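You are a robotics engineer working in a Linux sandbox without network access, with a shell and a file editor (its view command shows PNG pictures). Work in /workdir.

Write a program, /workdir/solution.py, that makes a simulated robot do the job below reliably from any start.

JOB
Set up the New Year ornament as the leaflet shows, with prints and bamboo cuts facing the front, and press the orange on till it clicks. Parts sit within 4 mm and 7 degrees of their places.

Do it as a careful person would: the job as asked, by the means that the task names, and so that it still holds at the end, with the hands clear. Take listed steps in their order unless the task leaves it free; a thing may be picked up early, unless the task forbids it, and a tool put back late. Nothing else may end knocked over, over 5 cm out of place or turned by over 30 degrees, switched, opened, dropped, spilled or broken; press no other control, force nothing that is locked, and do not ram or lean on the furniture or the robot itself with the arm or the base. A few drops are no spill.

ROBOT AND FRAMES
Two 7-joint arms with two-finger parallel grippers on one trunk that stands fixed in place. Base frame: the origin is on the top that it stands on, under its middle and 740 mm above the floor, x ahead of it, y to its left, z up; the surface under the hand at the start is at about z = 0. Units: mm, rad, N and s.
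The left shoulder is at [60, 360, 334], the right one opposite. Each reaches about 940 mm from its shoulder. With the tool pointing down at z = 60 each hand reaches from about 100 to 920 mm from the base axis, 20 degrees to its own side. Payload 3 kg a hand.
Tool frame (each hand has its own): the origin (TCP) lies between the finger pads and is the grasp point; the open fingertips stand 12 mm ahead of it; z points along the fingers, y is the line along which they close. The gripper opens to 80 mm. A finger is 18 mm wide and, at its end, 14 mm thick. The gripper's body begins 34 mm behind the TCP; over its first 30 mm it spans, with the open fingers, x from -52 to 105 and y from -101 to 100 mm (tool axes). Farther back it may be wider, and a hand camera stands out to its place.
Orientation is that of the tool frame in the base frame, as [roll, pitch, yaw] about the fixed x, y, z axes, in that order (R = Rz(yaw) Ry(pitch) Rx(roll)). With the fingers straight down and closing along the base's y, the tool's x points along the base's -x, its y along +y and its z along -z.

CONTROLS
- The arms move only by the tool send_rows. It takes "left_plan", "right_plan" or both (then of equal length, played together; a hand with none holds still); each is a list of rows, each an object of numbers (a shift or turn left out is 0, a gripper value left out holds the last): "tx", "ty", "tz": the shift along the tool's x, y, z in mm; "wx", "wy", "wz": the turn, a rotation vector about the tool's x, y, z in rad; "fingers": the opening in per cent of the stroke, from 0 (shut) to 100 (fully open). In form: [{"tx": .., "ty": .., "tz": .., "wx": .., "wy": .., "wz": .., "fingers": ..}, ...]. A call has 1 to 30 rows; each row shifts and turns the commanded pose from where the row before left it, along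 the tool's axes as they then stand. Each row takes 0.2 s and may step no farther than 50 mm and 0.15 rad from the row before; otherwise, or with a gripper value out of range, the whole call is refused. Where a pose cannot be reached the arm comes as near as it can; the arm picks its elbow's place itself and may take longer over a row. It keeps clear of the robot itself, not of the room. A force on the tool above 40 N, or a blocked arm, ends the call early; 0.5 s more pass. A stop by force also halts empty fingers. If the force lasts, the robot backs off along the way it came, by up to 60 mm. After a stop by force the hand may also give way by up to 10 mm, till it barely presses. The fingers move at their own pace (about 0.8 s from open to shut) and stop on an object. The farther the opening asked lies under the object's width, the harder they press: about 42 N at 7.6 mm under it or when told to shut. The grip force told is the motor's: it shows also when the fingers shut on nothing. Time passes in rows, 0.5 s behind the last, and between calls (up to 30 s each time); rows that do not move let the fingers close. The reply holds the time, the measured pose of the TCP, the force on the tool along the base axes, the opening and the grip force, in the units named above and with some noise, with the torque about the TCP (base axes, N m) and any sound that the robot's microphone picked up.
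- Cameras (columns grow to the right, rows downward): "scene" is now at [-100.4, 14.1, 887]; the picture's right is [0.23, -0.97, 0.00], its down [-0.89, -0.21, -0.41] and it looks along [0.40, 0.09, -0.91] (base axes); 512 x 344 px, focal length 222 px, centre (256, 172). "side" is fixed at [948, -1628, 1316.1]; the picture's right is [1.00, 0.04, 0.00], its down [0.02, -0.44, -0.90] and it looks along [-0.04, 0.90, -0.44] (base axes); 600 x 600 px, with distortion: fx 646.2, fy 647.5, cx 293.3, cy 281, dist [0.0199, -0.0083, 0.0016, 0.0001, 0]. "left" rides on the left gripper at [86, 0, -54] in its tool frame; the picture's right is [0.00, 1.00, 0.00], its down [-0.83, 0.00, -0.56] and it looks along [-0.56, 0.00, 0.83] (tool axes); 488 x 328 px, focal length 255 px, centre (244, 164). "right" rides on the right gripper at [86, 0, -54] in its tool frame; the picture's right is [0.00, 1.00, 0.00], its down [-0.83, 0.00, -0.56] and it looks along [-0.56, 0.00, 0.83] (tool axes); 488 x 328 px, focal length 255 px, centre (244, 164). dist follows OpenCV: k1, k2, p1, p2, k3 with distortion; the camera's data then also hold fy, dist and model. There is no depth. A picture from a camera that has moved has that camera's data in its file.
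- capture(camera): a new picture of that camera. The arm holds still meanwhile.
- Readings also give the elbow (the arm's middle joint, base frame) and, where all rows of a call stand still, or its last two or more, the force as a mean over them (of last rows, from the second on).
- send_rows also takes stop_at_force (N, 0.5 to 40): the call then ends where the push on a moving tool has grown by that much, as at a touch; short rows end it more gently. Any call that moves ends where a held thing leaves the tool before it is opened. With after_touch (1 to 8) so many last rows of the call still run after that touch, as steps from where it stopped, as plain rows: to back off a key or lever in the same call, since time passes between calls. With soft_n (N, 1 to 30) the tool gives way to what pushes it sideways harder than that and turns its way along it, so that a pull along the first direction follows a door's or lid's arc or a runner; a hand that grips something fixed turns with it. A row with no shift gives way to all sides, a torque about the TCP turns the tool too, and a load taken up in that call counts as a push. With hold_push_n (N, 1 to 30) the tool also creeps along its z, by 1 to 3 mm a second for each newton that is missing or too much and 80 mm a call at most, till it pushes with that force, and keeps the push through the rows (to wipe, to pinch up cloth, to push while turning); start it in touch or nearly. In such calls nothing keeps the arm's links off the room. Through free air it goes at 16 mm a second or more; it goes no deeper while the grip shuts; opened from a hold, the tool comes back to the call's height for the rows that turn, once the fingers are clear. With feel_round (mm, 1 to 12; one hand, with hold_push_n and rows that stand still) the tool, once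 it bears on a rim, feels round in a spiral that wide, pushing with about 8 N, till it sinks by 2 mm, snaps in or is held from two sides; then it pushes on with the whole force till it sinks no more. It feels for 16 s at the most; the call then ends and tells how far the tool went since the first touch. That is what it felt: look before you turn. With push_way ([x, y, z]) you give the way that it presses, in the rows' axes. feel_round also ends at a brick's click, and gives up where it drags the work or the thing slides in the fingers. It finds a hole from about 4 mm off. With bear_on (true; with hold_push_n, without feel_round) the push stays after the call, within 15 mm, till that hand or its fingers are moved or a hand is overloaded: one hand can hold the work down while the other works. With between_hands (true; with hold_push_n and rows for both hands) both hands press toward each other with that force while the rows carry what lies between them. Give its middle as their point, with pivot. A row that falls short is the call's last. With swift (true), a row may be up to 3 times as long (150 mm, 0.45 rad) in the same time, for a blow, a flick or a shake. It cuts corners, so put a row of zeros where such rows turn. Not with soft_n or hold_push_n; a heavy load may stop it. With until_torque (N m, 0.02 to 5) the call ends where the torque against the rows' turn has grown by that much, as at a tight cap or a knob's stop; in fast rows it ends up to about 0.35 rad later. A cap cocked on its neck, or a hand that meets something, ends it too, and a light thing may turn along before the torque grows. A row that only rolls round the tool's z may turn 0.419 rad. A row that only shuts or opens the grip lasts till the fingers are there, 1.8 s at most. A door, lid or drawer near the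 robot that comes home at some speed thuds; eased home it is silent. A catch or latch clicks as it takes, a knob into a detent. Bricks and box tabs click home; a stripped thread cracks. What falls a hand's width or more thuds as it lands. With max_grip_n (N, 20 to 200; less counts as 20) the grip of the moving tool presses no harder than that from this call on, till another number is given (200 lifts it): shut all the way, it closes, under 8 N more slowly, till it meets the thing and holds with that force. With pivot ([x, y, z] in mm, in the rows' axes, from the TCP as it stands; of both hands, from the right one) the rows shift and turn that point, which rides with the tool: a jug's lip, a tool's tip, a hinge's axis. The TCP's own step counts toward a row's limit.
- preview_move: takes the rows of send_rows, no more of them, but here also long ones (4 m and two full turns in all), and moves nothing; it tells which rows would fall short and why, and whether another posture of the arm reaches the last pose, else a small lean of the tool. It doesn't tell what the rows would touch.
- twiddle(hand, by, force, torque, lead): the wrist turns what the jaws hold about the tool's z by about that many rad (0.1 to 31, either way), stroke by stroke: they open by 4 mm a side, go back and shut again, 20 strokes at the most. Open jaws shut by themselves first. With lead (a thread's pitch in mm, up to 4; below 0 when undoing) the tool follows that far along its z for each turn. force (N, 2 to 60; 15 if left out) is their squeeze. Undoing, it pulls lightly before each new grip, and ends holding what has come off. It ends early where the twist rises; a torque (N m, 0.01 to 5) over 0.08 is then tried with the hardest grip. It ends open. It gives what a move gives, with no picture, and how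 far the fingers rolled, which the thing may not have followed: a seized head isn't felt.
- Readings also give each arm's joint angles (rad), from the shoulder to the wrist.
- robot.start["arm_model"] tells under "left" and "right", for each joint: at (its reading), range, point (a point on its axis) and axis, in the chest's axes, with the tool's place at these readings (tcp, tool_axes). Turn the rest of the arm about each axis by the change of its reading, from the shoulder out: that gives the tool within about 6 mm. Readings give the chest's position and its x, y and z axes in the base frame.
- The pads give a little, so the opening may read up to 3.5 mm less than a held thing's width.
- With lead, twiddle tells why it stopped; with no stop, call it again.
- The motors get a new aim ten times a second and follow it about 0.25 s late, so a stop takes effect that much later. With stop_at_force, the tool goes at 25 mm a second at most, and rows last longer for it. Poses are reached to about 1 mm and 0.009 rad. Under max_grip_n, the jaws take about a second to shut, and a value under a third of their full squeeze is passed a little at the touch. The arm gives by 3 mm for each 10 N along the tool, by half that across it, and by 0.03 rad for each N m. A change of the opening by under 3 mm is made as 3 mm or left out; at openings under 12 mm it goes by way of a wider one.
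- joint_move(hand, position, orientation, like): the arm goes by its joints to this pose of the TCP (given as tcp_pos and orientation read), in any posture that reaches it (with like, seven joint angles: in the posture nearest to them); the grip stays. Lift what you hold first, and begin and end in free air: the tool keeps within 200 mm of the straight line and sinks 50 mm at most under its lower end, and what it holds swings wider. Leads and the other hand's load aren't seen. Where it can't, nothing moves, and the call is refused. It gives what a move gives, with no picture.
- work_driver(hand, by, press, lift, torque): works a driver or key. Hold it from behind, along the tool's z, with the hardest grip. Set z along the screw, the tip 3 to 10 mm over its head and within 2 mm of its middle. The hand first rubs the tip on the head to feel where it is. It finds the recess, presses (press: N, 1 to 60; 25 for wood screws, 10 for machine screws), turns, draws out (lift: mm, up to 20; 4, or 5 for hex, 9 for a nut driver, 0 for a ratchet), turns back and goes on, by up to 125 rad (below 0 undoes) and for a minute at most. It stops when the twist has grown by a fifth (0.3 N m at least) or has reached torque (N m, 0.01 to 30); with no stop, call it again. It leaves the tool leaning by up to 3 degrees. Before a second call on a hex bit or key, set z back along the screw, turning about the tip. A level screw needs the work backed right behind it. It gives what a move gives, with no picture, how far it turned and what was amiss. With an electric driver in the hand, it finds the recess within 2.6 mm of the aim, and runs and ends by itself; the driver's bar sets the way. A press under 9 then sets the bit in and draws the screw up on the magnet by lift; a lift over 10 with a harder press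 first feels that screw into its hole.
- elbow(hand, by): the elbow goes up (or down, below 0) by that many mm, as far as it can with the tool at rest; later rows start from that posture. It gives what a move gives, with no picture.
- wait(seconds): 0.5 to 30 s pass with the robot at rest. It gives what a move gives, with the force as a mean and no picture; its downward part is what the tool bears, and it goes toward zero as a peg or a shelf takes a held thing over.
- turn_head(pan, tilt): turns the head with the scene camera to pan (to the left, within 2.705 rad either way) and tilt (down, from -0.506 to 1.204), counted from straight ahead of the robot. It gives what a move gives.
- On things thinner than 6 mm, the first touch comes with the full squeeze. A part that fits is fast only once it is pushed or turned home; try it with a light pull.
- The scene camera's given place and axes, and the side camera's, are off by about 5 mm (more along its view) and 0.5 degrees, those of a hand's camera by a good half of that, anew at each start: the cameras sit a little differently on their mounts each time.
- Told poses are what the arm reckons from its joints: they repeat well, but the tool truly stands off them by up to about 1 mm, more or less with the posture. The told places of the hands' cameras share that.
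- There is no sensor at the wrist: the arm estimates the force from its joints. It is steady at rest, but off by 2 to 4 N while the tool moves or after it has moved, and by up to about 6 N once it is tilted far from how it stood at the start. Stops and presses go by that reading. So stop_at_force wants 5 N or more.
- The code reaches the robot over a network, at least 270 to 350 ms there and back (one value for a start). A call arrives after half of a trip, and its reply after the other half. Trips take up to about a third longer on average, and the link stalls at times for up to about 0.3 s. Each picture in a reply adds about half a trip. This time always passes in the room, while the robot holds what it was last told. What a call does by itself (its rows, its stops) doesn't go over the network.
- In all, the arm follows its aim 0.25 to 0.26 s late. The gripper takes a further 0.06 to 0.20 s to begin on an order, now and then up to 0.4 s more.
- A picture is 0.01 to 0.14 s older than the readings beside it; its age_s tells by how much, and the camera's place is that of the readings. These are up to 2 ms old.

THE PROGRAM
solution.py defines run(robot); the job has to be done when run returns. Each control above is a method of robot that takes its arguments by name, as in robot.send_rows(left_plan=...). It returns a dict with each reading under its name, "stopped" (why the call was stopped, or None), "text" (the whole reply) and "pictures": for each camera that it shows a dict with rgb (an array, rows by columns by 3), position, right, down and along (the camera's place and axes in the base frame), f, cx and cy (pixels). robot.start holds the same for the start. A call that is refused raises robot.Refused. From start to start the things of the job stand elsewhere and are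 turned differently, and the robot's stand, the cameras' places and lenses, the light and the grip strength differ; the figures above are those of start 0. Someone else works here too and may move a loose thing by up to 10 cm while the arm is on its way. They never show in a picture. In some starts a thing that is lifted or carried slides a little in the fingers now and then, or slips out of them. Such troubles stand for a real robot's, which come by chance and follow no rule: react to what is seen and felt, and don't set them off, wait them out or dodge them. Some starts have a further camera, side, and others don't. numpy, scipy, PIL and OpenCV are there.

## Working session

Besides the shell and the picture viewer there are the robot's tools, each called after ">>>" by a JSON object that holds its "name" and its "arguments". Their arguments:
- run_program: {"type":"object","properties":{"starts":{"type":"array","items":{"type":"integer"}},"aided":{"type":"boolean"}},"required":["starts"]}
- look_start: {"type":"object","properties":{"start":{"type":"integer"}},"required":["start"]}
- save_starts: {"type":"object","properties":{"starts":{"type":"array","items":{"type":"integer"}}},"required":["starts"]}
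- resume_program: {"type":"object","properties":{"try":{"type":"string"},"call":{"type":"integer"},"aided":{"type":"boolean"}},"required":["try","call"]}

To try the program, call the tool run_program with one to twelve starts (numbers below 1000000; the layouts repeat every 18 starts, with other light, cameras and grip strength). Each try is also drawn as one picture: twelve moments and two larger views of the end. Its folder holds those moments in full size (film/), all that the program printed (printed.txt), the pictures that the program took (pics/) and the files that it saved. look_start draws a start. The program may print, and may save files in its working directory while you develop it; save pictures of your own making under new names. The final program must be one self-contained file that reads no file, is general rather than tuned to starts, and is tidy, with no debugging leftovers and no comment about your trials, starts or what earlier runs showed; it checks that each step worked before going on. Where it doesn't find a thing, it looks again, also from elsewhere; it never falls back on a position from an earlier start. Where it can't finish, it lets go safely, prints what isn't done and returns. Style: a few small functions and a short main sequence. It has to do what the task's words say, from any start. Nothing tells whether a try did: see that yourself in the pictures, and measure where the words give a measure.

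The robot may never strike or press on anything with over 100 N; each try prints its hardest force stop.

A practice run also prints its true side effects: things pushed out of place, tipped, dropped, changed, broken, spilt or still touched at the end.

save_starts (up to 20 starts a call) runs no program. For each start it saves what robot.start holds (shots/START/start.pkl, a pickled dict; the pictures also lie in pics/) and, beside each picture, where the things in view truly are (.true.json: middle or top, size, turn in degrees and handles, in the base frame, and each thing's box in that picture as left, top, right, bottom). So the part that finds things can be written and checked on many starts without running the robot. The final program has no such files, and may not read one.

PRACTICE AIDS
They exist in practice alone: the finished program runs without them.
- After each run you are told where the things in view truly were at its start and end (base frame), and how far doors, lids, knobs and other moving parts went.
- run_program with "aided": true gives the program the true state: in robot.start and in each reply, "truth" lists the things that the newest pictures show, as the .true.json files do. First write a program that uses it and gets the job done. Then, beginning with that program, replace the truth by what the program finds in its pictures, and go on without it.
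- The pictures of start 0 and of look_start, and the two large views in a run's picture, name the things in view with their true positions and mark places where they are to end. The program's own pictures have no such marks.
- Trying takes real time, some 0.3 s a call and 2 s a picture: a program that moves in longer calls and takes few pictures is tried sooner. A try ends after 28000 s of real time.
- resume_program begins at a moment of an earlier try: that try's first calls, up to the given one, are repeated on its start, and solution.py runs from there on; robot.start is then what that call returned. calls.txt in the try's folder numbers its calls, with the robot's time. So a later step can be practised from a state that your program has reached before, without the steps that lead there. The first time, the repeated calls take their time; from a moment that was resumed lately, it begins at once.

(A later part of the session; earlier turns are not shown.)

```bash
cd /workdir && wc -l src/* && cat src/f_motion.py
```

```text
  102 src/a_base.py
  124 src/b_shape.py
  175 src/c_parts.py
  235 src/d_vision.py
  102 src/e_arm.py
  289 src/f_motion.py
  307 src/g_find.py
  151 src/h_grasp.py
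  216 src/i_job.py
  214 src/j_main.py
 1915 total
# ---------------------------------------------------------------- moving

FREE_AIR = 90  # the arms travel above this, over any loose part wherever it may be
ABOVE_ALL = 280  # and above this while the tall things are not yet found
MARGIN = 18
PARKED = np.array([-1.5, -0.4, 0, 1.9, 0, 1.5, -0.8])
JOINT_WEIGHTS = np.array([1, 1, 0.8, 1, 0.6, 0.6, 0.3])
MAST = [drum(58, 0, 60), block(96, 32, 0, 110, flat(-20)), drum(40, 0, 680, pose((-10, 0, 100), (0, -0.19, 0))),
        drum(110, 740, 980, flat(-120))]


class Arm(Linkage):
    """An arm's readings, its camera, and what it holds."""

    def __init__(self, start, side):
        super().__init__(start, side)
        self.side, self.slip, self.load, self.span = side, Node(), None, 0
        self.refused, self.balked = collections.deque(maxlen=6), collections.deque(maxlen=6)  # postures
        self.note(start)
        picture = start['pictures'][side]
        axes = Rotation.from_matrix(np.transpose([picture[k] for k in ('right', 'down', 'along')])).as_matrix()
        self.mount = Node(inv(self.tool) @ frame(axes, picture['position']))
        self.aim, self.gain = self.tool, np.ones(3, np.float32)
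        base = flat(*self.points[0, :2])
        self.base = [drum(104, 0, 180, base), drum(85, 0, 280, base), block(110, 110, 0, 80, base @ flat(-70), 60)]

    def note(self, reply):
        """Takes up the readings. `tool` is where the joints put the tool, `stance` where the pictures do."""
        def read(name):
            return np.array(reply[f'{self.side}_{name}'])
        self.tool = frame(Rotation.from_euler('xyz', read('orientation')).as_matrix(), read('tcp_pos'))
        self.q, self.width, self.force = read('joint angles'), float(read('gripper_width')), read('wrist_force')
        self.stance = self.slip.parent = Node(self.tool)

    def reckoned(self, tool):
        """The reading at which the tool will truly have this pose, going by the last fit."""
        return self.tool @ inv(self.stance.T) @ tool

    def dazzled(self):
        """Whether its camera is so bright that pale things no longer show."""
        return self.gain.max() > 1.45

    def balking(self, q):
        """The dislike for postures with the wrist beside the arm's own base, or where the arm has fallen short."""
        def wrist(q):
            return self.forward(q)[1][..., 13, :2]
        return (np.exp(np.minimum(240 - norm(wrist(q) - self.points[0, :2]), 60) / 20)
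                + sum(8 * np.exp(-(norm(wrist(q) - wrist(p)) / 60) ** 2) for p in self.balked))

    def rough_hand(self):
        return np.vstack([ROUGH_HAND, carried(self.load.T, bulk(self.load))]) if self.load else ROUGH_HAND

    def rough_balls(self, q):
        tool, links = self.forward(q)
        return np.concatenate([links, carried(tool, self.rough_hand())], -2)


def bulk(thing):
    """A few balls that cover a thing."""
    return balls(8, np.unique((np.vstack([thing.shape.corners, thing.shape.dots[:40]]) / 12).round(), axis=0) * 12)


class Cell:
    """The robot and the things known to stand around it."""

    def __init__(self, robot):
        self.robot, self.things, self.board, self.holder, self.leaflet = robot, [], None, None, None
        self.floor, self.heard = ABOVE_ALL, ''
        self.table = ConvexHull(grid((-40, 800), (-740, 740))).equations
        self.arms = [Arm(robot.start, side) for side in ('left', 'right')]
        self.body = MAST + self.arms[0].base + self.arms[1].base  # with the berth that the robot gives itself

    def other(self, arm):
        return self.arms[arm is self.arms[0]]

    def call(self, control, **arguments):
        """Uses a control, and notices when a held thing has slipped out. Gives why it was stopped, if it was."""
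        try:
            reply = getattr(self.robot, control)(**arguments)
        except self.robot.Refused as refusal:
            raise NoWay(f'{control} was refused: {refusal}') from None
        self.heard += str(reply.get('heard', ''))
        for arm in self.arms:
            arm.note(reply)
        for arm in self.arms:
            if arm.load and (arm.width < 0.35 * arm.span or 'left the tool' in str(reply['stopped'])):
                thing, arm.load = arm.load, None
                thing.attach(None, flat(*arm.tool[:2, 3]))
                for each in self.arms:
                    each.aim = each.tool
                raise Lost(thing)
        return reply['stopped']

    def blocks(self, without=()):
        left_out = [*without, *(arm.load for arm in self.arms)]
        return [b for thing in self.things if thing not in left_out for b in thing.blocks()]

    def shoot(self, *arms):
        """Pictures from these hands, once they have come to rest."""
        self.call('wait', seconds=0.5)
        spheres = [part for a in self.arms
                   for part in (a.forward(a.q)[1], carried(a.tool, HAND_BODY), finger_balls(a.tool, a.width))]
        spheres += [balls(80, np.linspace(a.points[0] * [1, 1, 0], a.points[0], 5)) for a in self.arms]
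        spheres = np.vstack([*spheres, balls(60, [[0, 0, 20], [0, 0, 90]])])
        shots = [Shot(arm, self.robot.capture(camera=arm.side)['pictures'][arm.side], spheres, self.table) for arm in arms]
        for shot in shots:
            shot.balance()
        return shots

    def slide(self, arm, tool, step=40, **options):
        """Moves the tool in a straight line. Gives why it was stopped, if it was."""
        start, way = arm.aim, twist(inv(arm.aim) @ tool).reshape(2, 3)
        count, rows = int(max(norm(way) / (step, 0.1))) + 1, []
        for k in range(1, count + 1):
            row = twist(inv(arm.aim) @ start @ pose(*way * k / count))
            row = np.r_[row[:3].round(1), row[3:].round(3)]
            arm.aim = arm.aim @ pose(row[:3], row[3:])
            rows.append(dict(zip(('tx', 'ty', 'tz', 'wx', 'wy', 'wz'), row.tolist())))
        for k in range(0, count, 30):
            if stopped := self.call('send_rows', **{f'{arm.side}_plan': rows[k:k + 30]}, **options):
                arm.aim = start @ pose(*way * (apply(inv(start), arm.tool[:3, 3]) @ way[0]) / (way[0] @ way[0] + 1e-3))
                break
        if (apart(arm.aim, arm.tool) > (2.5, 0.03)).any():
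            arm.aim = arm.tool
        return stopped

    def reach(self, arm, tool, step=40, suspect=None, **options):
        """Slides to a pose that nothing should keep the hand from. If something does, the suspect is looked for."""
        for _ in range(2):
            if stopped := self.slide(arm, tool, step, **options):
                break
            if (apart(tool, arm.tool) < (2.5, 0.03)).all():
                return
        if stopped and 'blocked' not in stopped:
            raise Lost(suspect) if suspect else Trouble(f'the {arm.side} hand was {stopped}')
        arm.balked.append(arm.q)
        raise NoWay(f'the {arm.side} hand fell short')

    def grip(self, arm, opening, **options):
        self.call('send_rows', **{f'{arm.side}_plan': [{'fingers': min(opening / 0.8, 100)}]}, **options)

    def room(self, arm, q, others=None):
        """How much more than the margins each posture keeps from everything; below 0 it is too near."""
        spheres, other = arm.rough_balls(q), self.other(arm)
        others = other.rough_balls(other.q) if others is None else others
        return np.minimum.reduce([clearance(spheres[..., 5:, :], self.blocks(), self.floor) - MARGIN,
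                                  self.robot_room(spheres, others), *[150 * norm(q - p) - 30 for p in arm.refused]])

    def robot_room(self, spheres, others):
        """How far an arm's balls keep from the robot's body, the other arm's balls and the arm's own links."""
        own = np.minimum(gap(spheres[..., :5, :], spheres[..., 12:, :]), gap(spheres[..., 5:10, :], spheres[..., 16:, :]))
        body = clearance(spheres[..., 5:, :], self.body, -np.inf)
        return np.minimum.reduce([body, gap(spheres, others) - 24, own - 8])

    def straying(self, arm, q):
        """How far each posture takes the load from where it is best carried: low, and over the table's open part."""
        if not arm.load:
            return 0 * q[..., 0]
        spot = apply(arm.forward(q)[0] @ arm.load.T, arm.load.shape.middle)
        under = balls(40, spot * [1, 1, 0] + 30 * Z)[:, None]
        return np.maximum.reduce([spot[:, 2] - 270, (spot[:, :2] @ self.table[:, :2].T + self.table[:, 2]).max(1) + 90,
                                  -clearance(under, self.leaflet.blocks() + self.body, -np.inf, 0)])

    def advance(self, arm, a, b, stray):
        """How far the straight way from posture a to b is clear. From a tight spot it only must not get tighter."""
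        along = np.linspace(a, b, int(norm((b - a) * JOINT_WEIGHTS) / 0.035) + 2)
        room = self.room(arm, along)
        blocked = np.flatnonzero((room < min(room[0] - 0.5, -3)) | (self.straying(arm, along) > stray))
        return along[max(blocked[0] - 4, 0)] if len(blocked) else b

    def route(self, arm, goal):
        """Postures from here to the goal, with a clear straight way between each two.

        Ways grow from both ends till they meet. The longer that takes, the farther the load may stray."""
        trees, target, least = ([[arm.q]], [[goal]]), goal, self.straying(arm, np.array([arm.q, goal])).max()
        for turn in range(900):
            stray = least + 15 + turn ** 2 / 300
            for tree in trees[::(-1) ** turn]:
                way = tree[norm((np.array([way[-1] for way in tree]) - target) * JOINT_WEIGHTS).argmin()]
                end = self.advance(arm, way[-1], target, stray)
                tree.append(way + [end])
                met, target = end is target, end
            if met:
                return self.shorten(arm, trees[0][-1] + trees[1][-1][-2::-1], stray)
            target = tree[DICE.integers(len(tree))][-1] + DICE.normal(0, min(0.1 + turn / 60, 0.6), 7)
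            target = np.clip(target, arm.low + 0.15, arm.high - 0.15)
        raise NoWay(f'the {arm.side} arm has no clear way')

    def shorten(self, arm, way, stray):
        """Leaves out the postures that a way can do without."""
        for k in range(len(way) - 1, 0, -1):
            if k == 1 or self.advance(arm, way[0], way[k], stray) is way[k]:
                return way[:1] + self.shorten(arm, way[k:], stray)
        return way

    def hop(self, arm, q, halvings=2):
        """One move by the joints. Where the robot refuses it, it is made in halves, and at last by rows."""
        tool = arm.forward(q)[0]
        try:
            stopped = self.call('joint_move', hand=arm.side, position=tool[:3, 3].tolist(), like=q.tolist(),
                                orientation=Rotation.from_matrix(tool[:3, :3]).as_euler('xyz').tolist())
        except NoWay:
            if halvings:
                self.hop(arm, (arm.q + q) / 2, halvings - 1)
                return self.hop(arm, q, halvings - 1)
            stopped = self.slide(arm, tool)
            if not stopped and abs((arm.q - q) * JOINT_WEIGHTS).max() > 0.25:
                arm.refused.append(q)
                raise
        arm.aim = arm.tool if stopped or (apart(tool, arm.tool) > (2.5, 0.03)).any() else tool
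        if stopped:
            raise Trouble(f'the {arm.side} arm was {stopped}')

    def travel(self, arm, goal):
        """Takes the arm through free air to these joint angles, in short moves."""
        if abs(goal - arm.q).max() < 0.03:
            return
        way = self.route(arm, goal)
        for a, b in zip(way, way[1:]):
            for q in np.linspace(a, b, int(abs((b - a) * JOINT_WEIGHTS).max() / 0.7) + 2)[1:]:
                self.hop(arm, q)

    def rise(self, arm):
        """Lifts the hand straight up into free air, gently at first."""
        height = min(headroom(self, arm.aim[None], arm.rough_hand())[0], 250)
        top = flat(z=height) @ arm.aim
        if height > 30:
            self.reach(arm, flat(z=25) @ arm.aim, step=7)
        if height > 0:
            self.reach(arm, top)

    def park(self, arm):
        if abs(arm.q - PARKED).max() > 0.3:
            self.travel(arm, PARKED)

    def make_way(self, arm):
        """Parks the other arm. Where this one is in its way, it leaves first."""
        try:
            self.park(self.other(arm))
        except NoWay:
            self.park(arm)
            self.park(self.other(arm))

    def aim_camera(self, arms, spot, distances, tilts, dislike, subjects=(), others=None):
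        """Takes one of the hands to where its camera has a free view of the spot. Gives that arm, or None."""
        heading, tilt, distance = grid(np.arange(0, 360, 20) * DEG, np.multiply(tilts, DEG), distances).T
        looking_down = frame([Y, X, -Z], np.outer(distance, Z))
        cameras = flat(*spot, heading) @ frame(spin(Y, -tilt), np.zeros(3)) @ looking_down
        towards = unit(cameras[:, :3, 3] - spot)
        sight = np.stack([balls(8, spot + towards * s) for s in np.linspace(45, min(distances) - 40, 16)], 1)
        hidden = clearance(sight, self.blocks(subjects) + MAST, -np.inf) < 0
        if others is not None:
            hidden |= gap(sight, others[others[:, 3] > 8]) < -8
        wish, options = 4 * hidden + distance / 200 + dislike(towards), []
        for arm in arms:
            Q = arm.postures(cameras @ inv(arm.mount.T))
            cost = np.nan_to_num(arm.strain(Q) / 2 + norm((Q - arm.q) * JOINT_WEIGHTS) / 6, nan=np.inf) + wish[:, None]
            best = np.argsort(cost, 1)[:, :12:4]
            Q, cost = np.take_along_axis(Q, best[..., None], 1), np.take_along_axis(cost, best, 1)
            Q, cost = Q[cost < np.inf], cost[cost < np.inf] + 10 * arm.dazzled()
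            if len(Q):
                rooms = self.room(arm, Q, self.other(arm).rough_balls(PARKED) if others is None else others)
                options += [(c + 3 * np.exp(-room / 10), arm, q) for c, q, room in zip(cost, Q, rooms) if room > 3]
        for _, arm, q in sorted(options, key=lambda option: option[0])[:12:3]:
            try:
                if others is None:
                    self.make_way(arm)
                self.travel(arm, q)
                return arm
            except NoWay as trouble:
                print(f'Trying another view, as {trouble}.')
        return None

    def look(self, spot, distances, tilts, dislike, arms=None, subjects=()):
        """A list with a picture of the spot, or without where no hand gets there."""
        arm = self.aim_camera(arms or self.arms, np.array(spot, float), distances, tilts, dislike, subjects)
        return self.shoot(arm) if arm else []


def headroom(cell, tools, hand):
    """How far each tool has to go up till the hand (balls) is in free air."""
    spheres = carried(tools, hand)
    least = np.maximum(cell.floor + MARGIN + 4 - (spheres[..., 2] - spheres[..., 3]).min(-1), 0)
    height, blocks = np.full(len(tools), np.inf), cell.blocks()
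    for more in range(0, 220, 20):
        low = np.flatnonzero(height == np.inf)
        free = low[clearance(spheres[low] + np.outer(least[low] + more, [0, 0, 1, 0])[:, None], blocks) > MARGIN + 3]
        height[free] = least[free] + more
    return height
```

```bash
cd /workdir && cat src/h_grasp.py
```

```text
# ---------------------------------------------------------------- choosing a grasp

DOWN = np.diag([-1.0, 1.0, -1.0, 1.0])
SPARE_TO_TAKE, SPARE_TO_LEAVE = (9, 14, 22), (7, 11)  # by how much the jaws may stand wider than the part
HEIGHTS = flat(z=np.array([0, 7, 15, 25, 40, 60, 90, 130])[:, None])
SIGHT = balls(2, np.linspace((80, 0, -49), (30, 0, -12), 14))  # from a hand's camera towards its fingers


@functools.cache
def grasps(kind, lying):
    """Tool poses in a thing's frame, widths, dislikes, and families: grasps that only its symmetry tells apart.

    A thing that lies may have to be taken with the very tips, and so that the hand can set it upright."""
    rows = [(flat(*point, heading * DEG) @ pose(turn=(0, pitch * DEG, 0)) @ DOWN @ flat(z=-back), width,
             dislike + back / 3 + lying * max(abs(pitch - 10) - 40, 0) / 2,
             (k, pitch, back, heading % kind.period if kind.period else 0))
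            for k, (point, width, headings, dislike) in enumerate(kind.holds)
            for heading in headings for pitch in range(-170, 190, 10) for back in range(0, 1 + 16 * lying, 4)]
    holds, widths, dislikes, families = map(np.array, zip(*rows))
    return holds, widths, dislikes, np.unique(families, axis=0, return_inverse=True)[1].ravel()


def hand_room(tools, widths, spares, blocks):
    """For each tool pose the opening that leaves the most room on the way down to it, and that room."""
    openings = np.clip(np.add.outer(spares, widths), 14, 80)
    rooms = np.tile(clearance(carried(HEIGHTS @ tools, HAND_BODY), blocks, far=12).min(0), (len(spares), 1))
    free = rooms[0] > -2
    for room, opening in zip(rooms, openings if free.any() else ()):
        fingers = finger_balls(HEIGHTS @ tools[free], opening[free])
        room[free] = np.minimum(room[free], clearance(fingers, blocks, far=12).min(0))
    best = (rooms + openings / 100).argmax(0), np.arange(len(tools))
    return openings[best], rooms[best]


def swing_cost(a, b):
    """The dislike for carrying a part between two postures."""
    return 0.3 * dot((a - b) * JOINT_WEIGHTS, (a - b) * JOINT_WEIGHTS)


def postures_over(cell, arm, tools, lift, slack):
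    """For each tool pose the best posture in free air from which to go straight down to it, and its cost."""
    height = np.maximum(headroom(cell, tools, arm.rough_hand()), lift)
    Q = arm.postures(flat(z=np.minimum([0 * height, height, height + 30 * (not slack)], 500)) @ tools)
    cost = arm.strain(Q).max(0) + norm(Q[2] - Q[0]) / 2 + bool(arm.load) * swing_cost(arm.q, Q[1])
    cost = np.nan_to_num(cost, nan=np.inf)
    few = np.argsort(cost, 1)[:, slice(30) if slack else slice(0, 21, 3)]
    Q, cost = np.nan_to_num(np.take_along_axis(Q[:2], few[None, ..., None], 2)), np.take_along_axis(cost, few, 1)
    low, parked = arm.rough_balls(Q[0]), cell.other(arm).rough_balls(PARKED)
    room = np.minimum.reduce([clearance(low[..., 5:16, :], cell.blocks(), 40) - 10, cell.robot_room(low, parked),
                              cell.room(arm, Q[1], parked)])
    cost = np.where(room > -3 * slack, cost + 3 * np.exp(-np.maximum(room, -9) / 10) + arm.balking(Q[0]), np.inf)
    best = np.arange(len(tools)), cost.argmin(1)
    return Q[1][best], cost[best]


class Approaches:
    """Ways for the hands to come down to each of some tool poses, with their openings, postures and costs.

    They come from at least `lift` higher up; `slack` eases the margins."""

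    def __init__(self, cell, arms, tools, widths, spares, blocks, lift=0, slack=0):
        tilt = np.arccos(np.clip(-tools[:, 2, 2], -1, 1))
        steep, room, self.opening = tilt < 65 * DEG, np.full(len(tools), -np.inf), np.zeros(len(tools))
        if steep.any():
            self.opening[steep], room[steep] = hand_room(tools[steep], widths[steep], spares, blocks)
        free = room > 0.8 - slack
        self.q, self.cost = np.zeros((len(arms), len(tools), 7)), np.full((len(arms), len(tools)), np.inf)
        for k, arm in enumerate(arms if free.any() else ()):
            self.q[k, free], cost = postures_over(cell, arm, tools[free], lift, slack)
            blind = clearance(carried(HEIGHTS[1] @ tools[free], SIGHT), blocks) < 0
            cost += 4 * blind + 6 * arm.dazzled()
            self.cost[k, free] = cost + 8 * np.exp(-room[free] / 3) + 2 * tilt[free] ** 2


def blocks_with(cell, thing, T):
    """What is in the way once the thing stands at this pose."""
    return cell.blocks([thing]) + Thing(thing.kind, T).blocks()


def ways_to_take(cell, thing):
    holds, widths, *_ = grasps(thing.kind, not thing.standing())
    return Approaches(cell, cell.arms, thing.world() @ holds, widths, SPARE_TO_TAKE, cell.blocks())


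def ways_to_leave(cell, thing, goal):
    holds, widths, *_ = grasps(thing.kind, not thing.standing())
    lift = headroom(cell, goal[None], bulk(thing)) * (thing.kind is not BOARD)
    return Approaches(cell, cell.arms, goal @ holds, widths, SPARE_TO_LEAVE, blocks_with(cell, thing, goal), lift)


class Pick:
    """The best grasp that serves both to take a thing and to set it at a goal; its cost is infinite if none does."""

    def __init__(self, cell, thing, goal=None):
        holds, widths, dislikes, family = grasps(thing.kind, not thing.standing())
        self.thing, self.taking = thing, ways_to_take(cell, thing)
        costs = self.taking.cost + dislikes
        if goal is not None:
            leaving = self.leaving = ways_to_leave(cell, thing, goal)
            for a, k in np.argwhere(costs < np.inf):
                alike = a, family == family[k]
                costs[a, k] += (leaving.cost[alike] + swing_cost(self.taking.q[a, k], leaving.q[alike])).min()
        a, k = np.unravel_index(costs.argmin(), costs.shape)
        self.arm, self.q, self.cost = cell.arms[a], self.taking.q[a, k], costs[a, k]
        self.hold, self.width, self.opening = holds[k], widths[k], self.taking.opening[k]


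def ways_to_place(cell, arm, poses):
    """Ways to set the held thing at each of these poses, which differ only in where it faces."""
    return Approaches(cell, [arm], poses @ inv(arm.load.T), np.full(len(poses), arm.span), SPARE_TO_LEAVE,
                      blocks_with(cell, arm.load, poses[0]), slack=1.5)


def plan_place(cell, arm, goal):
    """The posture over the goal and the opening to let go with. A thing that is alike all round is turned to suit."""
    thing = arm.load
    turns = flat(yaw=np.arange(0, 360, thing.kind.period or 10) * DEG)
    ways = ways_to_place(cell, arm, goal @ turns)
    cost = ways.cost[0]
    if cost.min() == np.inf:
        raise NoWay(f'the hand has no room to set the {thing.name} there')
    thing.T = thing.T @ inv(turns[cost.argmin()])
    return ways.q[0, cost.argmin()], ways.opening[cost.argmin()]


def free_spots(cell):
    """Roomy spots on the table, the best first, each as poses that face all ways."""
    spots = grid(range(200, 601, 40), range(-520, 521, 40), [0])
    room = clearance(balls(0, spots + 12 * Z)[:, None], cell.blocks() + cell.body, -np.inf, 130)
    worth, fit_for_use = room - norm(spots - [380, 0, 0]) / 12, (room > 65) & on_table(cell.table + [0, 0, 70], spots)
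    spots = peaks(flat(*spots[fit_for_use].T), worth[fit_for_use], 14, 90, np.pi)
    return spots[:, None] @ flat(yaw=np.arange(0, 360, 30) * DEG)


def stopover(cell, thing, *ways):
    """A pose on a free spot where the thing can be handled with a good grasp of each of these ways."""
    (holds, widths, *_), options = grasps(thing.kind, not thing.standing()), []
    for poses in free_spots(cell):
        cost = 0
        for way in ways:
            good = np.argsort(way.cost.min(0) + 99 * (holds[:, 2, 2] > -np.cos(65 * DEG)))[:16]
            there = Approaches(cell, cell.arms, (poses[:, None] @ holds[good]).reshape(-1, 4, 4),
                               np.tile(widths[good], len(poses)), SPARE_TO_TAKE, cell.blocks([thing]))
            costs = there.cost.reshape(2, len(poses), -1) + way.cost[:, None, good]
            cost = cost + (costs.min((0, 2)) if thing.kind.period else np.full(len(poses), costs.min()))
        options += [(cost.min(), poses[cost.argmin()])] * int(cost.min() < np.inf)
        if len(options) == 3:
            break
    if not options:
        raise NoWay(f'there is no free spot for the {thing.name}')
    return min(options, key=lambda option: option[0])[1]
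```

```bash
cd /workdir && cat src/i_job.py src/j_main.py
```

```text
# ---------------------------------------------------------------- taking and setting a part

GRIP, TOUCH, BUMP = 25, 7, 12  # N
FAST, SLID = np.array([[0.3, 0.4, 0.3, DEG, 0.3 * DEG, DEG], [4, 0.4, 4, DEG, 5 * DEG, DEG]])  # play in the fingers
NUDGES = [(0, 0), (0, 0), (1.3, 0.4), (-1.3, -0.4), (-0.4, 1.3), (0.4, -1.3), (2.6, 0), (-2.6, 0)]


class Seat:
    """A part's place on its base; `depth` is how far it sinks into or onto what holds it there."""

    def __init__(self, thing, base, place, depth):
        self.thing, self.base, self.place, self.depth, self.tries = thing, base, place, depth, 0

    def goal(self):
        front = self.base if self.base.kind.period else self.base.chain()[0]
        return flat(*self.base.world()[:3, 3], yaw_of(front.world())) @ self.place

    def miss(self):
        """How far the part is beside and above its place, and by how many degrees it is tilted and turned."""
        T, period = inv(self.goal()) @ self.thing.world(), self.thing.kind.period * DEG
        turn = abs((yaw_of(T) + period / 2) % period - period / 2) if period else 0
        return np.array([norm(T[:2, 3]), T[2, 3], np.arccos(min(T[2, 2], 1)) / DEG, turn / DEG])

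    def taken(self):
        return (abs(self.miss()) < (3, 2.5, 5.5, 5)).all()

    def accept(self):
        """Takes the part as resting on its base, whatever height and slight tilt the pictures gave."""
        T = self.thing.world()
        axes = T[:3, :3] if self.thing.kind in SLOTS else spin(Z, yaw_of(T))
        self.thing.attach(self.thing.parent, frame(axes, [*T[:2, 3], self.goal()[2, 3]]))


def seize(cell, pick, force):
    """Brings the hand down to a thing, as its camera guides it, and shuts the fingers."""
    arm, thing, shots = pick.arm, pick.thing, []
    if pick.cost == np.inf:
        raise NoWay(f'no hand has room to take the {thing.name}')
    cell.make_way(arm)
    cell.travel(arm, pick.q)
    cell.grip(arm, pick.opening)
    above = apply(thing.world(), thing.shape.corners)[:, 2].max() + 25 - (thing.world() @ pick.hold)[2, 3]
    play = leeway(1, 1, 0.5, 0.5) if thing.parent else leeway(2, 3, 0.7, 0.1) if thing.standing() else leeway(2, 8, tilt=2)
    for height in (above, 0, None):
        shots += cell.shoot(arm)
        fit(shots, [thing], cell.things, {thing: play})
        LOG('take', cell, thing, shots[-1:])
        faint = height is None or thing.kind is PLAQUE or arm.dazzled() and thing.kind in (LARGE, SMALL)
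        if seen(cell, shots[-1:], thing) < (-0.1 if faint else 0.3):
            raise Lost(thing)
        if thing.parent and shifted(cell, shots, thing.chain()[0]):
            raise Lost(thing)
        if height is not None:
            cell.reach(arm, flat(z=height) @ thing.world() @ pick.hold, suspect=thing, stop_at_force=BUMP)
    cell.grip(arm, 0, max_grip_n=force)
    LOG('gripped %s %.1f of %.1f pitch %.0f cost %.0f' % (arm.side, arm.width, pick.width, np.arcsin(pick.hold[2, 0]) / DEG, pick.cost), cell, thing, [])
    if not max(pick.width - 4.5, 0.35 * pick.width) < arm.width < pick.width + 3:
        cell.grip(arm, pick.opening)
        raise Lost(thing)


def along_pads(T):
    """What the shut fingers allow of a move in the tool's frame: they centre a part and square it up."""
    shift, turn = twist(T).reshape(2, 3)
    return pose(shift * (X + Z), turn * Y)


def draw_out(cell, arm):
    """Slides the held part, just off the ground, from under whatever would be in the way of lifting it."""
    spheres = np.vstack([carried(arm.load.world(), balls(0, arm.load.shape.dots[:300])),
                         carried(arm.tool, HAND_BODY), finger_balls(arm.tool, arm.width)])
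    distance, heading = grid((0, 12, 24, 36, 50, 70), range(0, 360, 20)).T
    share, height = np.r_[0.2, 0.4, 0.6, 0.8, [1] * 16], np.r_[[2] * 4, np.arange(2, 80, 5)]
    ways = flat(np.outer(distance * np.cos(heading * DEG), share), np.outer(distance * np.sin(heading * DEG), share), height)
    pinch = np.maximum(2 - clearance(carried(ways, spheres), cell.blocks(), -np.inf, 2), 0).sum(1)
    LOG('draw out %.0f, pinch %.1f -> %.1f' % (distance[np.argmin(pinch + distance / 15)], pinch[0], pinch[np.argmin(pinch + distance / 15)]), cell, None, None)
    cell.reach(arm, flat(z=2) @ arm.aim)
    cell.slide(arm, ways[np.argmin(pinch + distance / 15), 4] @ flat(z=-2) @ arm.aim, step=4, stop_at_force=TOUCH)


def take(cell, pick):
    """Picks a part up."""
    arm, thing = pick.arm, pick.thing
    seize(cell, pick, GRIP)
    lying = not thing.standing()
    thing.T = along_pads(inv(arm.tool) @ thing.world() @ pick.hold) @ inv(pick.hold)
    thing.parent, arm.slip.T, arm.load, arm.span = arm.slip, np.eye(4), thing, pick.width
    if lying:
        draw_out(cell, arm)
    cell.rise(arm)


def slides(cell, shots, arm):
    """Guesses at how the load may have slid in the fingers. Some parts can roll, and no tilt shows on the orange."""
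    thing, up = arm.load, arm.tool[2, :3] * (X + Z)
    tips, rolls = (0.1 if thing.kind is FRUIT else 1), (1 if thing.kind in (TRAY, BAMBOO, BARREL) else 0.01)
    across, down, tilt, roll = grid(range(-8, 9), range(-3, 15), (-3, 0, 3), (-12, 0, 12)).T
    moves = frame(spin(Y, tilt * tips * DEG), np.outer(across, np.cross(Y, up)) - np.outer(down, up))
    poses = moves @ thing.T @ flat(yaw=roll * rolls * DEG)
    scores = sum(shot.edge_match(thing, cell.things, arm.slip.world() @ poses) for shot in shots)
    loose = {arm.slip: SLID * [1, 1, 1, 1, tips, 1], thing: leeway(0.01, 5 * rolls, tilt=0.01)}
    return [(T, loose) for T in (thing.T, *peaks(poses, scores, 3, 3, np.pi))]


def watch(cell, arms, seat):
    """Measures the held part against its base."""
    shots, thing, slip = cell.shoot(*arms), seat.thing, arms[0].slip
    slip.T = np.eye(4)
    best_fit(cell, shots, thing, seat.base, [(thing.T, {slip: FAST}), *slides(cell, shots, arms[0])])
    thing.T, slip.T = along_pads(slip.T) @ thing.T, slip.T @ inv(along_pads(slip.T))
    LOG('watch', cell, thing, shots, seat)
    return shots


def steer(arm, goal):
    """The tool pose that takes the load to the goal. A slight turn is left out, as it would be less exact."""
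    now = arm.load.world()
    if apart(now, goal)[1] * max(arm.load.shape.radius, 50) < 0.7:
        return frame(arm.aim[:3, :3], arm.tool[:3, 3] + goal[:3, 3] - now[:3, 3])
    return arm.reckoned(goal @ inv(now) @ arm.stance.T)


def bring_watcher(cell, arm, seat):
    """Puts the other hand where it sees the part go in. Gives the arms whose cameras are of use."""
    thing, goal = seat.thing, seat.goal()
    lower = arm.postures(goal @ inv(thing.T))
    lower = arm.rough_balls(lower[np.nan_to_num(norm(lower - arm.q), nan=np.inf).argmin()])
    others = np.vstack([arm.rough_balls(arm.q), np.nan_to_num(lower)])
    own = unit((arm.tool @ arm.mount.T - arm.tool)[:3, 3] * [1, 1, 0])
    front = goal[:3, 1] * (2 if thing.kind in (BAMBOO, BARREL, *SLOTS) else 0.5)
    watcher = cell.aim_camera([cell.other(arm)], goal[:3, 3] + (seat.depth + 8) * Z, (200, 240, 280, 340), (40, 50, 60),
                              lambda towards: towards @ front + 3 * (towards @ own) ** 2, seat.base.chain(), others)
    return [arm, watcher] if watcher else [arm]


def hover(cell, arm, seat):
    """Carries the part to above its place. Gives the arms that watch it, and the opening to let go with."""
    cell.make_way(arm)
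    cell.travel(arm, plan_place(cell, arm, seat.goal())[0])
    shots = watch(cell, [arm], seat)
    if shifted(cell, shots, seat.base.chain()[0]):
        raise Lost(seat.base.chain()[0])
    q, opening = plan_place(cell, arm, seat.goal())
    cell.travel(arm, q)
    return bring_watcher(cell, arm, seat), opening


def line_up(cell, arms, seat, height):
    """Brings the part exactly over its place, so much above what will take it."""
    for _ in range(3):
        cell.reach(arms[0], steer(arms[0], flat(z=seat.depth + height) @ seat.goal()), stop_at_force=BUMP)
        watch(cell, arms, seat)
        if (abs(seat.miss() - [0, seat.depth + height, 0, 0]) < np.array([1.3, 2, 1.5, 1.5]) * height / 4).all():
            return


def press(cell, arm):
    """Pushes down ever harder till it clicks. Gives whether it did."""
    for push in (20, 30, 30):
        if 'snap' not in cell.heard and 'click' not in cell.heard:
            cell.call('send_rows', **{f'{arm.side}_plan': [{}] * 12}, hold_push_n=push, max_grip_n=1.4 * push,
                      push_way=(-arm.tool[2, :3]).tolist())
            arm.aim = arm.tool
            LOG('pressed %s %s z %.1f' % (arm.force, cell.heard, arm.tool[2, 3]), cell, None, None)
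    return 'snap' in cell.heard or 'click' in cell.heard


def insert(cell, arms, seat):
    """Lets the part sink into its place. Where it meets a rim, it is lifted and tried again a little aside."""
    arm = arms[0]
    line_up(cell, arms, seat, 20)
    for nudge in NUDGES:
        line_up(cell, arms, seat, 4)
        tool, cell.heard = steer(arm, seat.goal() @ flat(*nudge, 0.5)), ''
        cell.reach(arm, flat(z=seat.depth + 2.5) @ tool)
        stopped = cell.slide(arm, tool, step=1.3, stop_at_force=TOUCH)
        LOG('inserted %s %s' % (bool(stopped), arm.force), cell, seat.thing, [])
        watch(cell, arms, seat)
        if seat.thing.kind is not FRUIT and seat.taken():
            return
        if seat.thing.kind is FRUIT and seat.miss()[1] < 4.5 and press(cell, arm):
            return seat.thing.attach(arm.slip, seat.goal())
        cell.reach(arm, flat(z=max(seat.depth + 4 - seat.miss()[1], 3)) @ arm.aim, step=5)
    raise Trouble(f'the {seat.thing.name} does not go into its place')


def put(cell, arm, seat):
    """Sets the held part in its place and lets go."""
    arms, opening = hover(cell, arm, seat)
    insert(cell, arms, seat)
    seat.thing.attach(seat.base)
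    arm.load = None
    cell.grip(arm, opening)
    cell.rise(arm)
    shots = cell.shoot(*arms)
    sure = measure(cell, shots, seat.thing) > 0.5
    LOG('verify', cell, seat.thing, shots, seat)
    if not (sure and seat.taken()):
        raise Lost(seat.thing)
    seat.accept()


def set_down(cell, arm, T):
    """Lowers the held part onto the table, lets go, and looks where it has come to rest."""
    thing = arm.load
    cell.make_way(arm)
    q, opening = plan_place(cell, arm, T)
    cell.travel(arm, q)
    LOG('set down at %s tilt %.0f' % (T[:3, 3], np.arccos(T[2, 2]) / DEG), cell, thing, [])
    cell.reach(arm, flat(z=24) @ T @ inv(thing.T), stop_at_force=BUMP)
    cell.slide(arm, flat(z=-2) @ T @ inv(thing.T), step=1.3, stop_at_force=TOUCH)
    thing.attach(None)
    arm.load, thing.lost = None, True
    cell.grip(arm, opening)
    cell.rise(arm)
    find_again(cell, thing)
# ---------------------------------------------------------------- the job

def leaflet_steps(things):
    """The seats, in the order of the leaflet."""
    def the(kind, number=0):
        return [thing for thing in things if thing.kind is kind][number]
    board = the(BOARD)
    return [Seat(the(FOOT), board, flat(0, 0, 14), 7), Seat(the(SCREEN), board, flat(0, 70, 14), 18),
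            Seat(the(TRAY), the(FOOT), flat(0, 0, 36.7), 7.5),
            Seat(the(LARGE), the(TRAY), flat(0, -5, 11), 11), Seat(the(FAN), the(TRAY), flat(0, 38, 11), 18),
            Seat(the(SMALL), the(LARGE), flat(0, 0, 25.7), 8),
            Seat(the(FRUIT), the(SMALL), flat(0, 0, 21.2), 8),
            Seat(the(TUB), board, flat(-100, 18, 14), 8), Seat(the(TUB, 1), board, flat(100, 18, 14), 8),
            Seat(the(BAMBOO), the(TUB), flat(0, 0, 5), 29), Seat(the(BAMBOO, 1), the(TUB, 1), flat(0, 0, 5), 29),
            Seat(the(BARREL), board, flat(80, -50, 14), 8), Seat(the(PLAQUE), board, flat(-80, -52, 14), 12)]


def loose_parts(cell):
    """The parts that stand on the bare table."""
    return [thing for thing in cell.things if not thing.parent and thing.kind not in (BOARD, HOLDER, LEAFLET)]


def slot_seat(cell, thing):
    return Seat(thing, cell.holder, SLOTS[thing.kind], 20)


def lay_down(cell, arm):
    """Sets the held part on a free spot, as upright as the hand can. What cannot stand goes back in its slot."""
    thing, spots = arm.load, free_spots(cell)
    if thing.kind in (SCREEN, FAN):
        return put(cell, arm, slot_seat(cell, thing))
    tilt, drop = grid(range(-120, 121, 5), (0, 9, 18)).T
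    rests = flat(z=drop) @ thing.kind.resting(spin(thing.T[1, :3], tilt * DEG))
    for rest, poses in itertools.product(rests[np.argsort(abs(tilt) + drop * 20 / (20 + abs(tilt)))], spots):
        costs = [ways_to_place(cell, arm, T[None]).cost.min() + DICE.uniform(0, 2) for T in poses @ rest]
        if min(costs) < np.inf:
            return set_down(cell, arm, poses[np.argmin(costs)] @ rest)
    raise NoWay(f'there is no free spot for the {thing.name}')


def persist(cell, step, *arguments, tries=10):
    """Does a step. After a mishap the hands rise, lost things are looked for, and it is tried in another way."""
    for attempt in range(tries):
        try:
            for arm in cell.arms:
                arm.whim = DICE.normal(0, min(attempt, 3) / 4, 7) * [0.3, 1, 0.3, 1, 1, 1, 1]
                if attempt:
                    cell.rise(arm)
            for thing in cell.things:
                if thing.lost:
                    find_again(cell, thing)
            return step(cell, *arguments)
        except Trouble as trouble:
            LOG('TROUBLE %s' % trouble, cell, None, None)
            if attempt == tries - 1:
                raise
            print(f'Trying again, as {trouble}.')


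def move(cell, pick, seat):
    take(cell, pick)
    put(cell, pick.arm, seat)


def set_aside(cell, thing):
    """Picks a loose part up and stands it on a free spot. Where the hands have no room for it, a neighbour goes."""
    pick = Pick(cell, thing)
    if pick.cost == np.inf:
        return clear_around(cell, thing.world(), thing)
    take(cell, pick)
    lay_down(cell, pick.arm)


def restand(cell, thing, pick):
    """Stands a part where it can be taken in a way that also suits its seat."""
    spot = stopover(cell, thing, pick.taking, pick.leaving)
    LOG('aside to %s' % spot[:2, 3], cell, thing, [])
    pick = Pick(cell, thing, spot)
    take(cell, pick)
    set_down(cell, pick.arm, spot)


def clear_around(cell, T, thing):
    """Sets aside the loose part that stands nearest to a pose, save this one."""
    near = [part for part in loose_parts(cell) if part is not thing and apart(part.T, T)[0] < 220]
    for part in sorted(near, key=lambda part: apart(part.T, T)[0] * DICE.uniform(0.8, 1.2)):
        if Pick(cell, part).cost < np.inf:
            return set_aside(cell, part)
    raise NoWay(f'no hand has room for the {thing.name}')


def choose(cell, seat):
    """The best pick for a seat. Of two parts that are alike, the handier becomes the seat's."""
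    thing = seat.thing
    parts = [thing] if thing.parent else [part for part in loose_parts(cell) if part.kind is thing.kind]
    for part in parts:
        if part.kind in (BAMBOO, BARREL, PLAQUE) and not part.parent:
            study(cell, part)
    pick = min([Pick(cell, part, seat.goal()) for part in parts], key=lambda p: (p.cost, p.taking.cost.min()))
    thing.T, pick.thing.T, pick.thing = pick.thing.T, thing.T, thing
    return pick


def set_up(cell, seat):
    """Brings a part to its seat. Where no one grasp will do, it or a neighbour is first stood elsewhere."""
    thing = seat.thing
    if thing.parent is seat.base and seat.taken():
        return seat.accept()
    for arm in cell.arms:
        if arm.load is thing and seat.tries < 2:
            seat.tries += 1
            return put(cell, arm, seat)
        if arm.load:
            lay_down(cell, arm)
    seat.tries = 0
    for _ in range(10):
        if down := [part for part in loose_parts(cell) if not part.standing() and part.kind not in (SCREEN, FAN)]:
            set_aside(cell, down[0])
        elif (pick := choose(cell, seat)).cost < np.inf:
            return move(cell, pick, seat)
        elif pick.leaving.cost.min() == np.inf:
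            clear_around(cell, seat.goal(), thing)
        elif pick.taking.cost.min() == np.inf or thing.parent is cell.holder:
            clear_around(cell, thing.world(), thing)
        elif thing.kind in (SCREEN, FAN):
            move(cell, Pick(cell, thing, slot_seat(cell, thing).goal()), slot_seat(cell, thing))
        else:
            restand(cell, thing, pick)
    raise NoWay(f'no hand has room for the {thing.name}')


def cramped(cell, T, needed):
    """Whether the hands would have too few ways to set some part, were the board at this pose."""
    trial = copy.copy(cell)
    trial.things = [Thing(thing.kind, T if thing is cell.board else thing.world()) for thing in cell.things]
    seats = leaflet_steps(trial.things)
    for seat in seats:
        seat.thing.attach(seat.base, seat.goal())
    for seat in reversed(seats):
        trial.things.remove(seat.thing)
        if np.isfinite(ways_to_leave(trial, seat.thing, seat.goal()).cost).sum() < needed:
            return True
    return False


def board_shifts(cell):
    """Poses to which the board can be slid, the nearest first, each with the loose parts that are in the way."""
    board, share, options = cell.board, np.linspace(0, 1, 8), []
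    rim = balls(4, np.linspace(BOARD_CORNERS, np.roll(BOARD_CORNERS, 1, 0), 16).reshape(-1, 3))
    for distance, heading, turn in grid((25, 44, 80, 110, 140), range(0, 360, 30), (0, -12, 12, -25, 25)):
        way = flat(*np.outer(spin(Z, heading * DEG) @ X * distance, share)) @ board.T @ flat(yaw=share * turn * DEG)
        swept = carried(way, rim)
        met = [thing for thing in cell.things if thing is not board and nears(swept, thing.blocks())]
        if set(met) <= set(loose_parts(cell)) and not nears(swept, cell.body) and on_table(cell.table, swept[-1]).all():
            options.append((distance + abs(turn) / 2 + 20 * len(met), way[-1], met))
    return [option[1:] for option in sorted(options, key=lambda option: option[0])]


def nears(swept, blocks):
    """Whether moving balls come too near to the blocks, and nearer than they were at first."""
    room = clearance(swept, blocks, -np.inf)
    return room.min() < min(8, room[0])


def slide_board(cell, pick, T):
    """Slides the empty board by its boss."""
    arm, board = pick.arm, cell.board
    seize(cell, pick, 60)
    board.lost = True
    cell.slide(arm, T @ inv(board.T) @ arm.aim, step=6, stop_at_force=25)
    LOG('shift from %s %.0f to %s %.0f force %s' % (board.T[:2, 3], yaw_of(board.T) / DEG, T[:2, 3], yaw_of(T) / DEG, arm.force), cell, None, None)
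    board.T = T
    cell.grip(arm, pick.opening)
    cell.rise(arm)


def make_room(cell):
    """Where the board stands so that the hands could not fill it, slides it by as little as will do."""
    if not cramped(cell, cell.board.T, 3):
        return
    for T, met in board_shifts(cell):
        if not cramped(cell, T, 5) and (pick := Pick(cell, cell.board, T)).cost < np.inf:
            if not met:
                return slide_board(cell, pick, T)
            set_aside(cell, met[0])
            return make_room(cell)


def withdraw(cell):
    """Empties the hands and parks them."""
    for arm in cell.arms:
        if arm.load:
            lay_down(cell, arm)
    for arm in cell.arms:
        cell.make_way(arm)


def run(robot):
    cell, to_do = Cell(robot), None
    try:
        persist(cell, survey, tries=3)
        to_do = leaflet_steps(cell.things)
        persist(cell, make_room, tries=5)
        while to_do:
            persist(cell, set_up, to_do[0])
            to_do.pop(0)
    except Trouble as trouble:
        print(f'Not done, as {trouble}:', ', '.join(seat.thing.name for seat in to_do) if to_do else 'all parts')
    for thing in cell.things:
        thing.lost = False
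    try:
        persist(cell, withdraw, tries=4)
    except Trouble as trouble:
        print(f'The hands are not parked, as {trouble}.')
```

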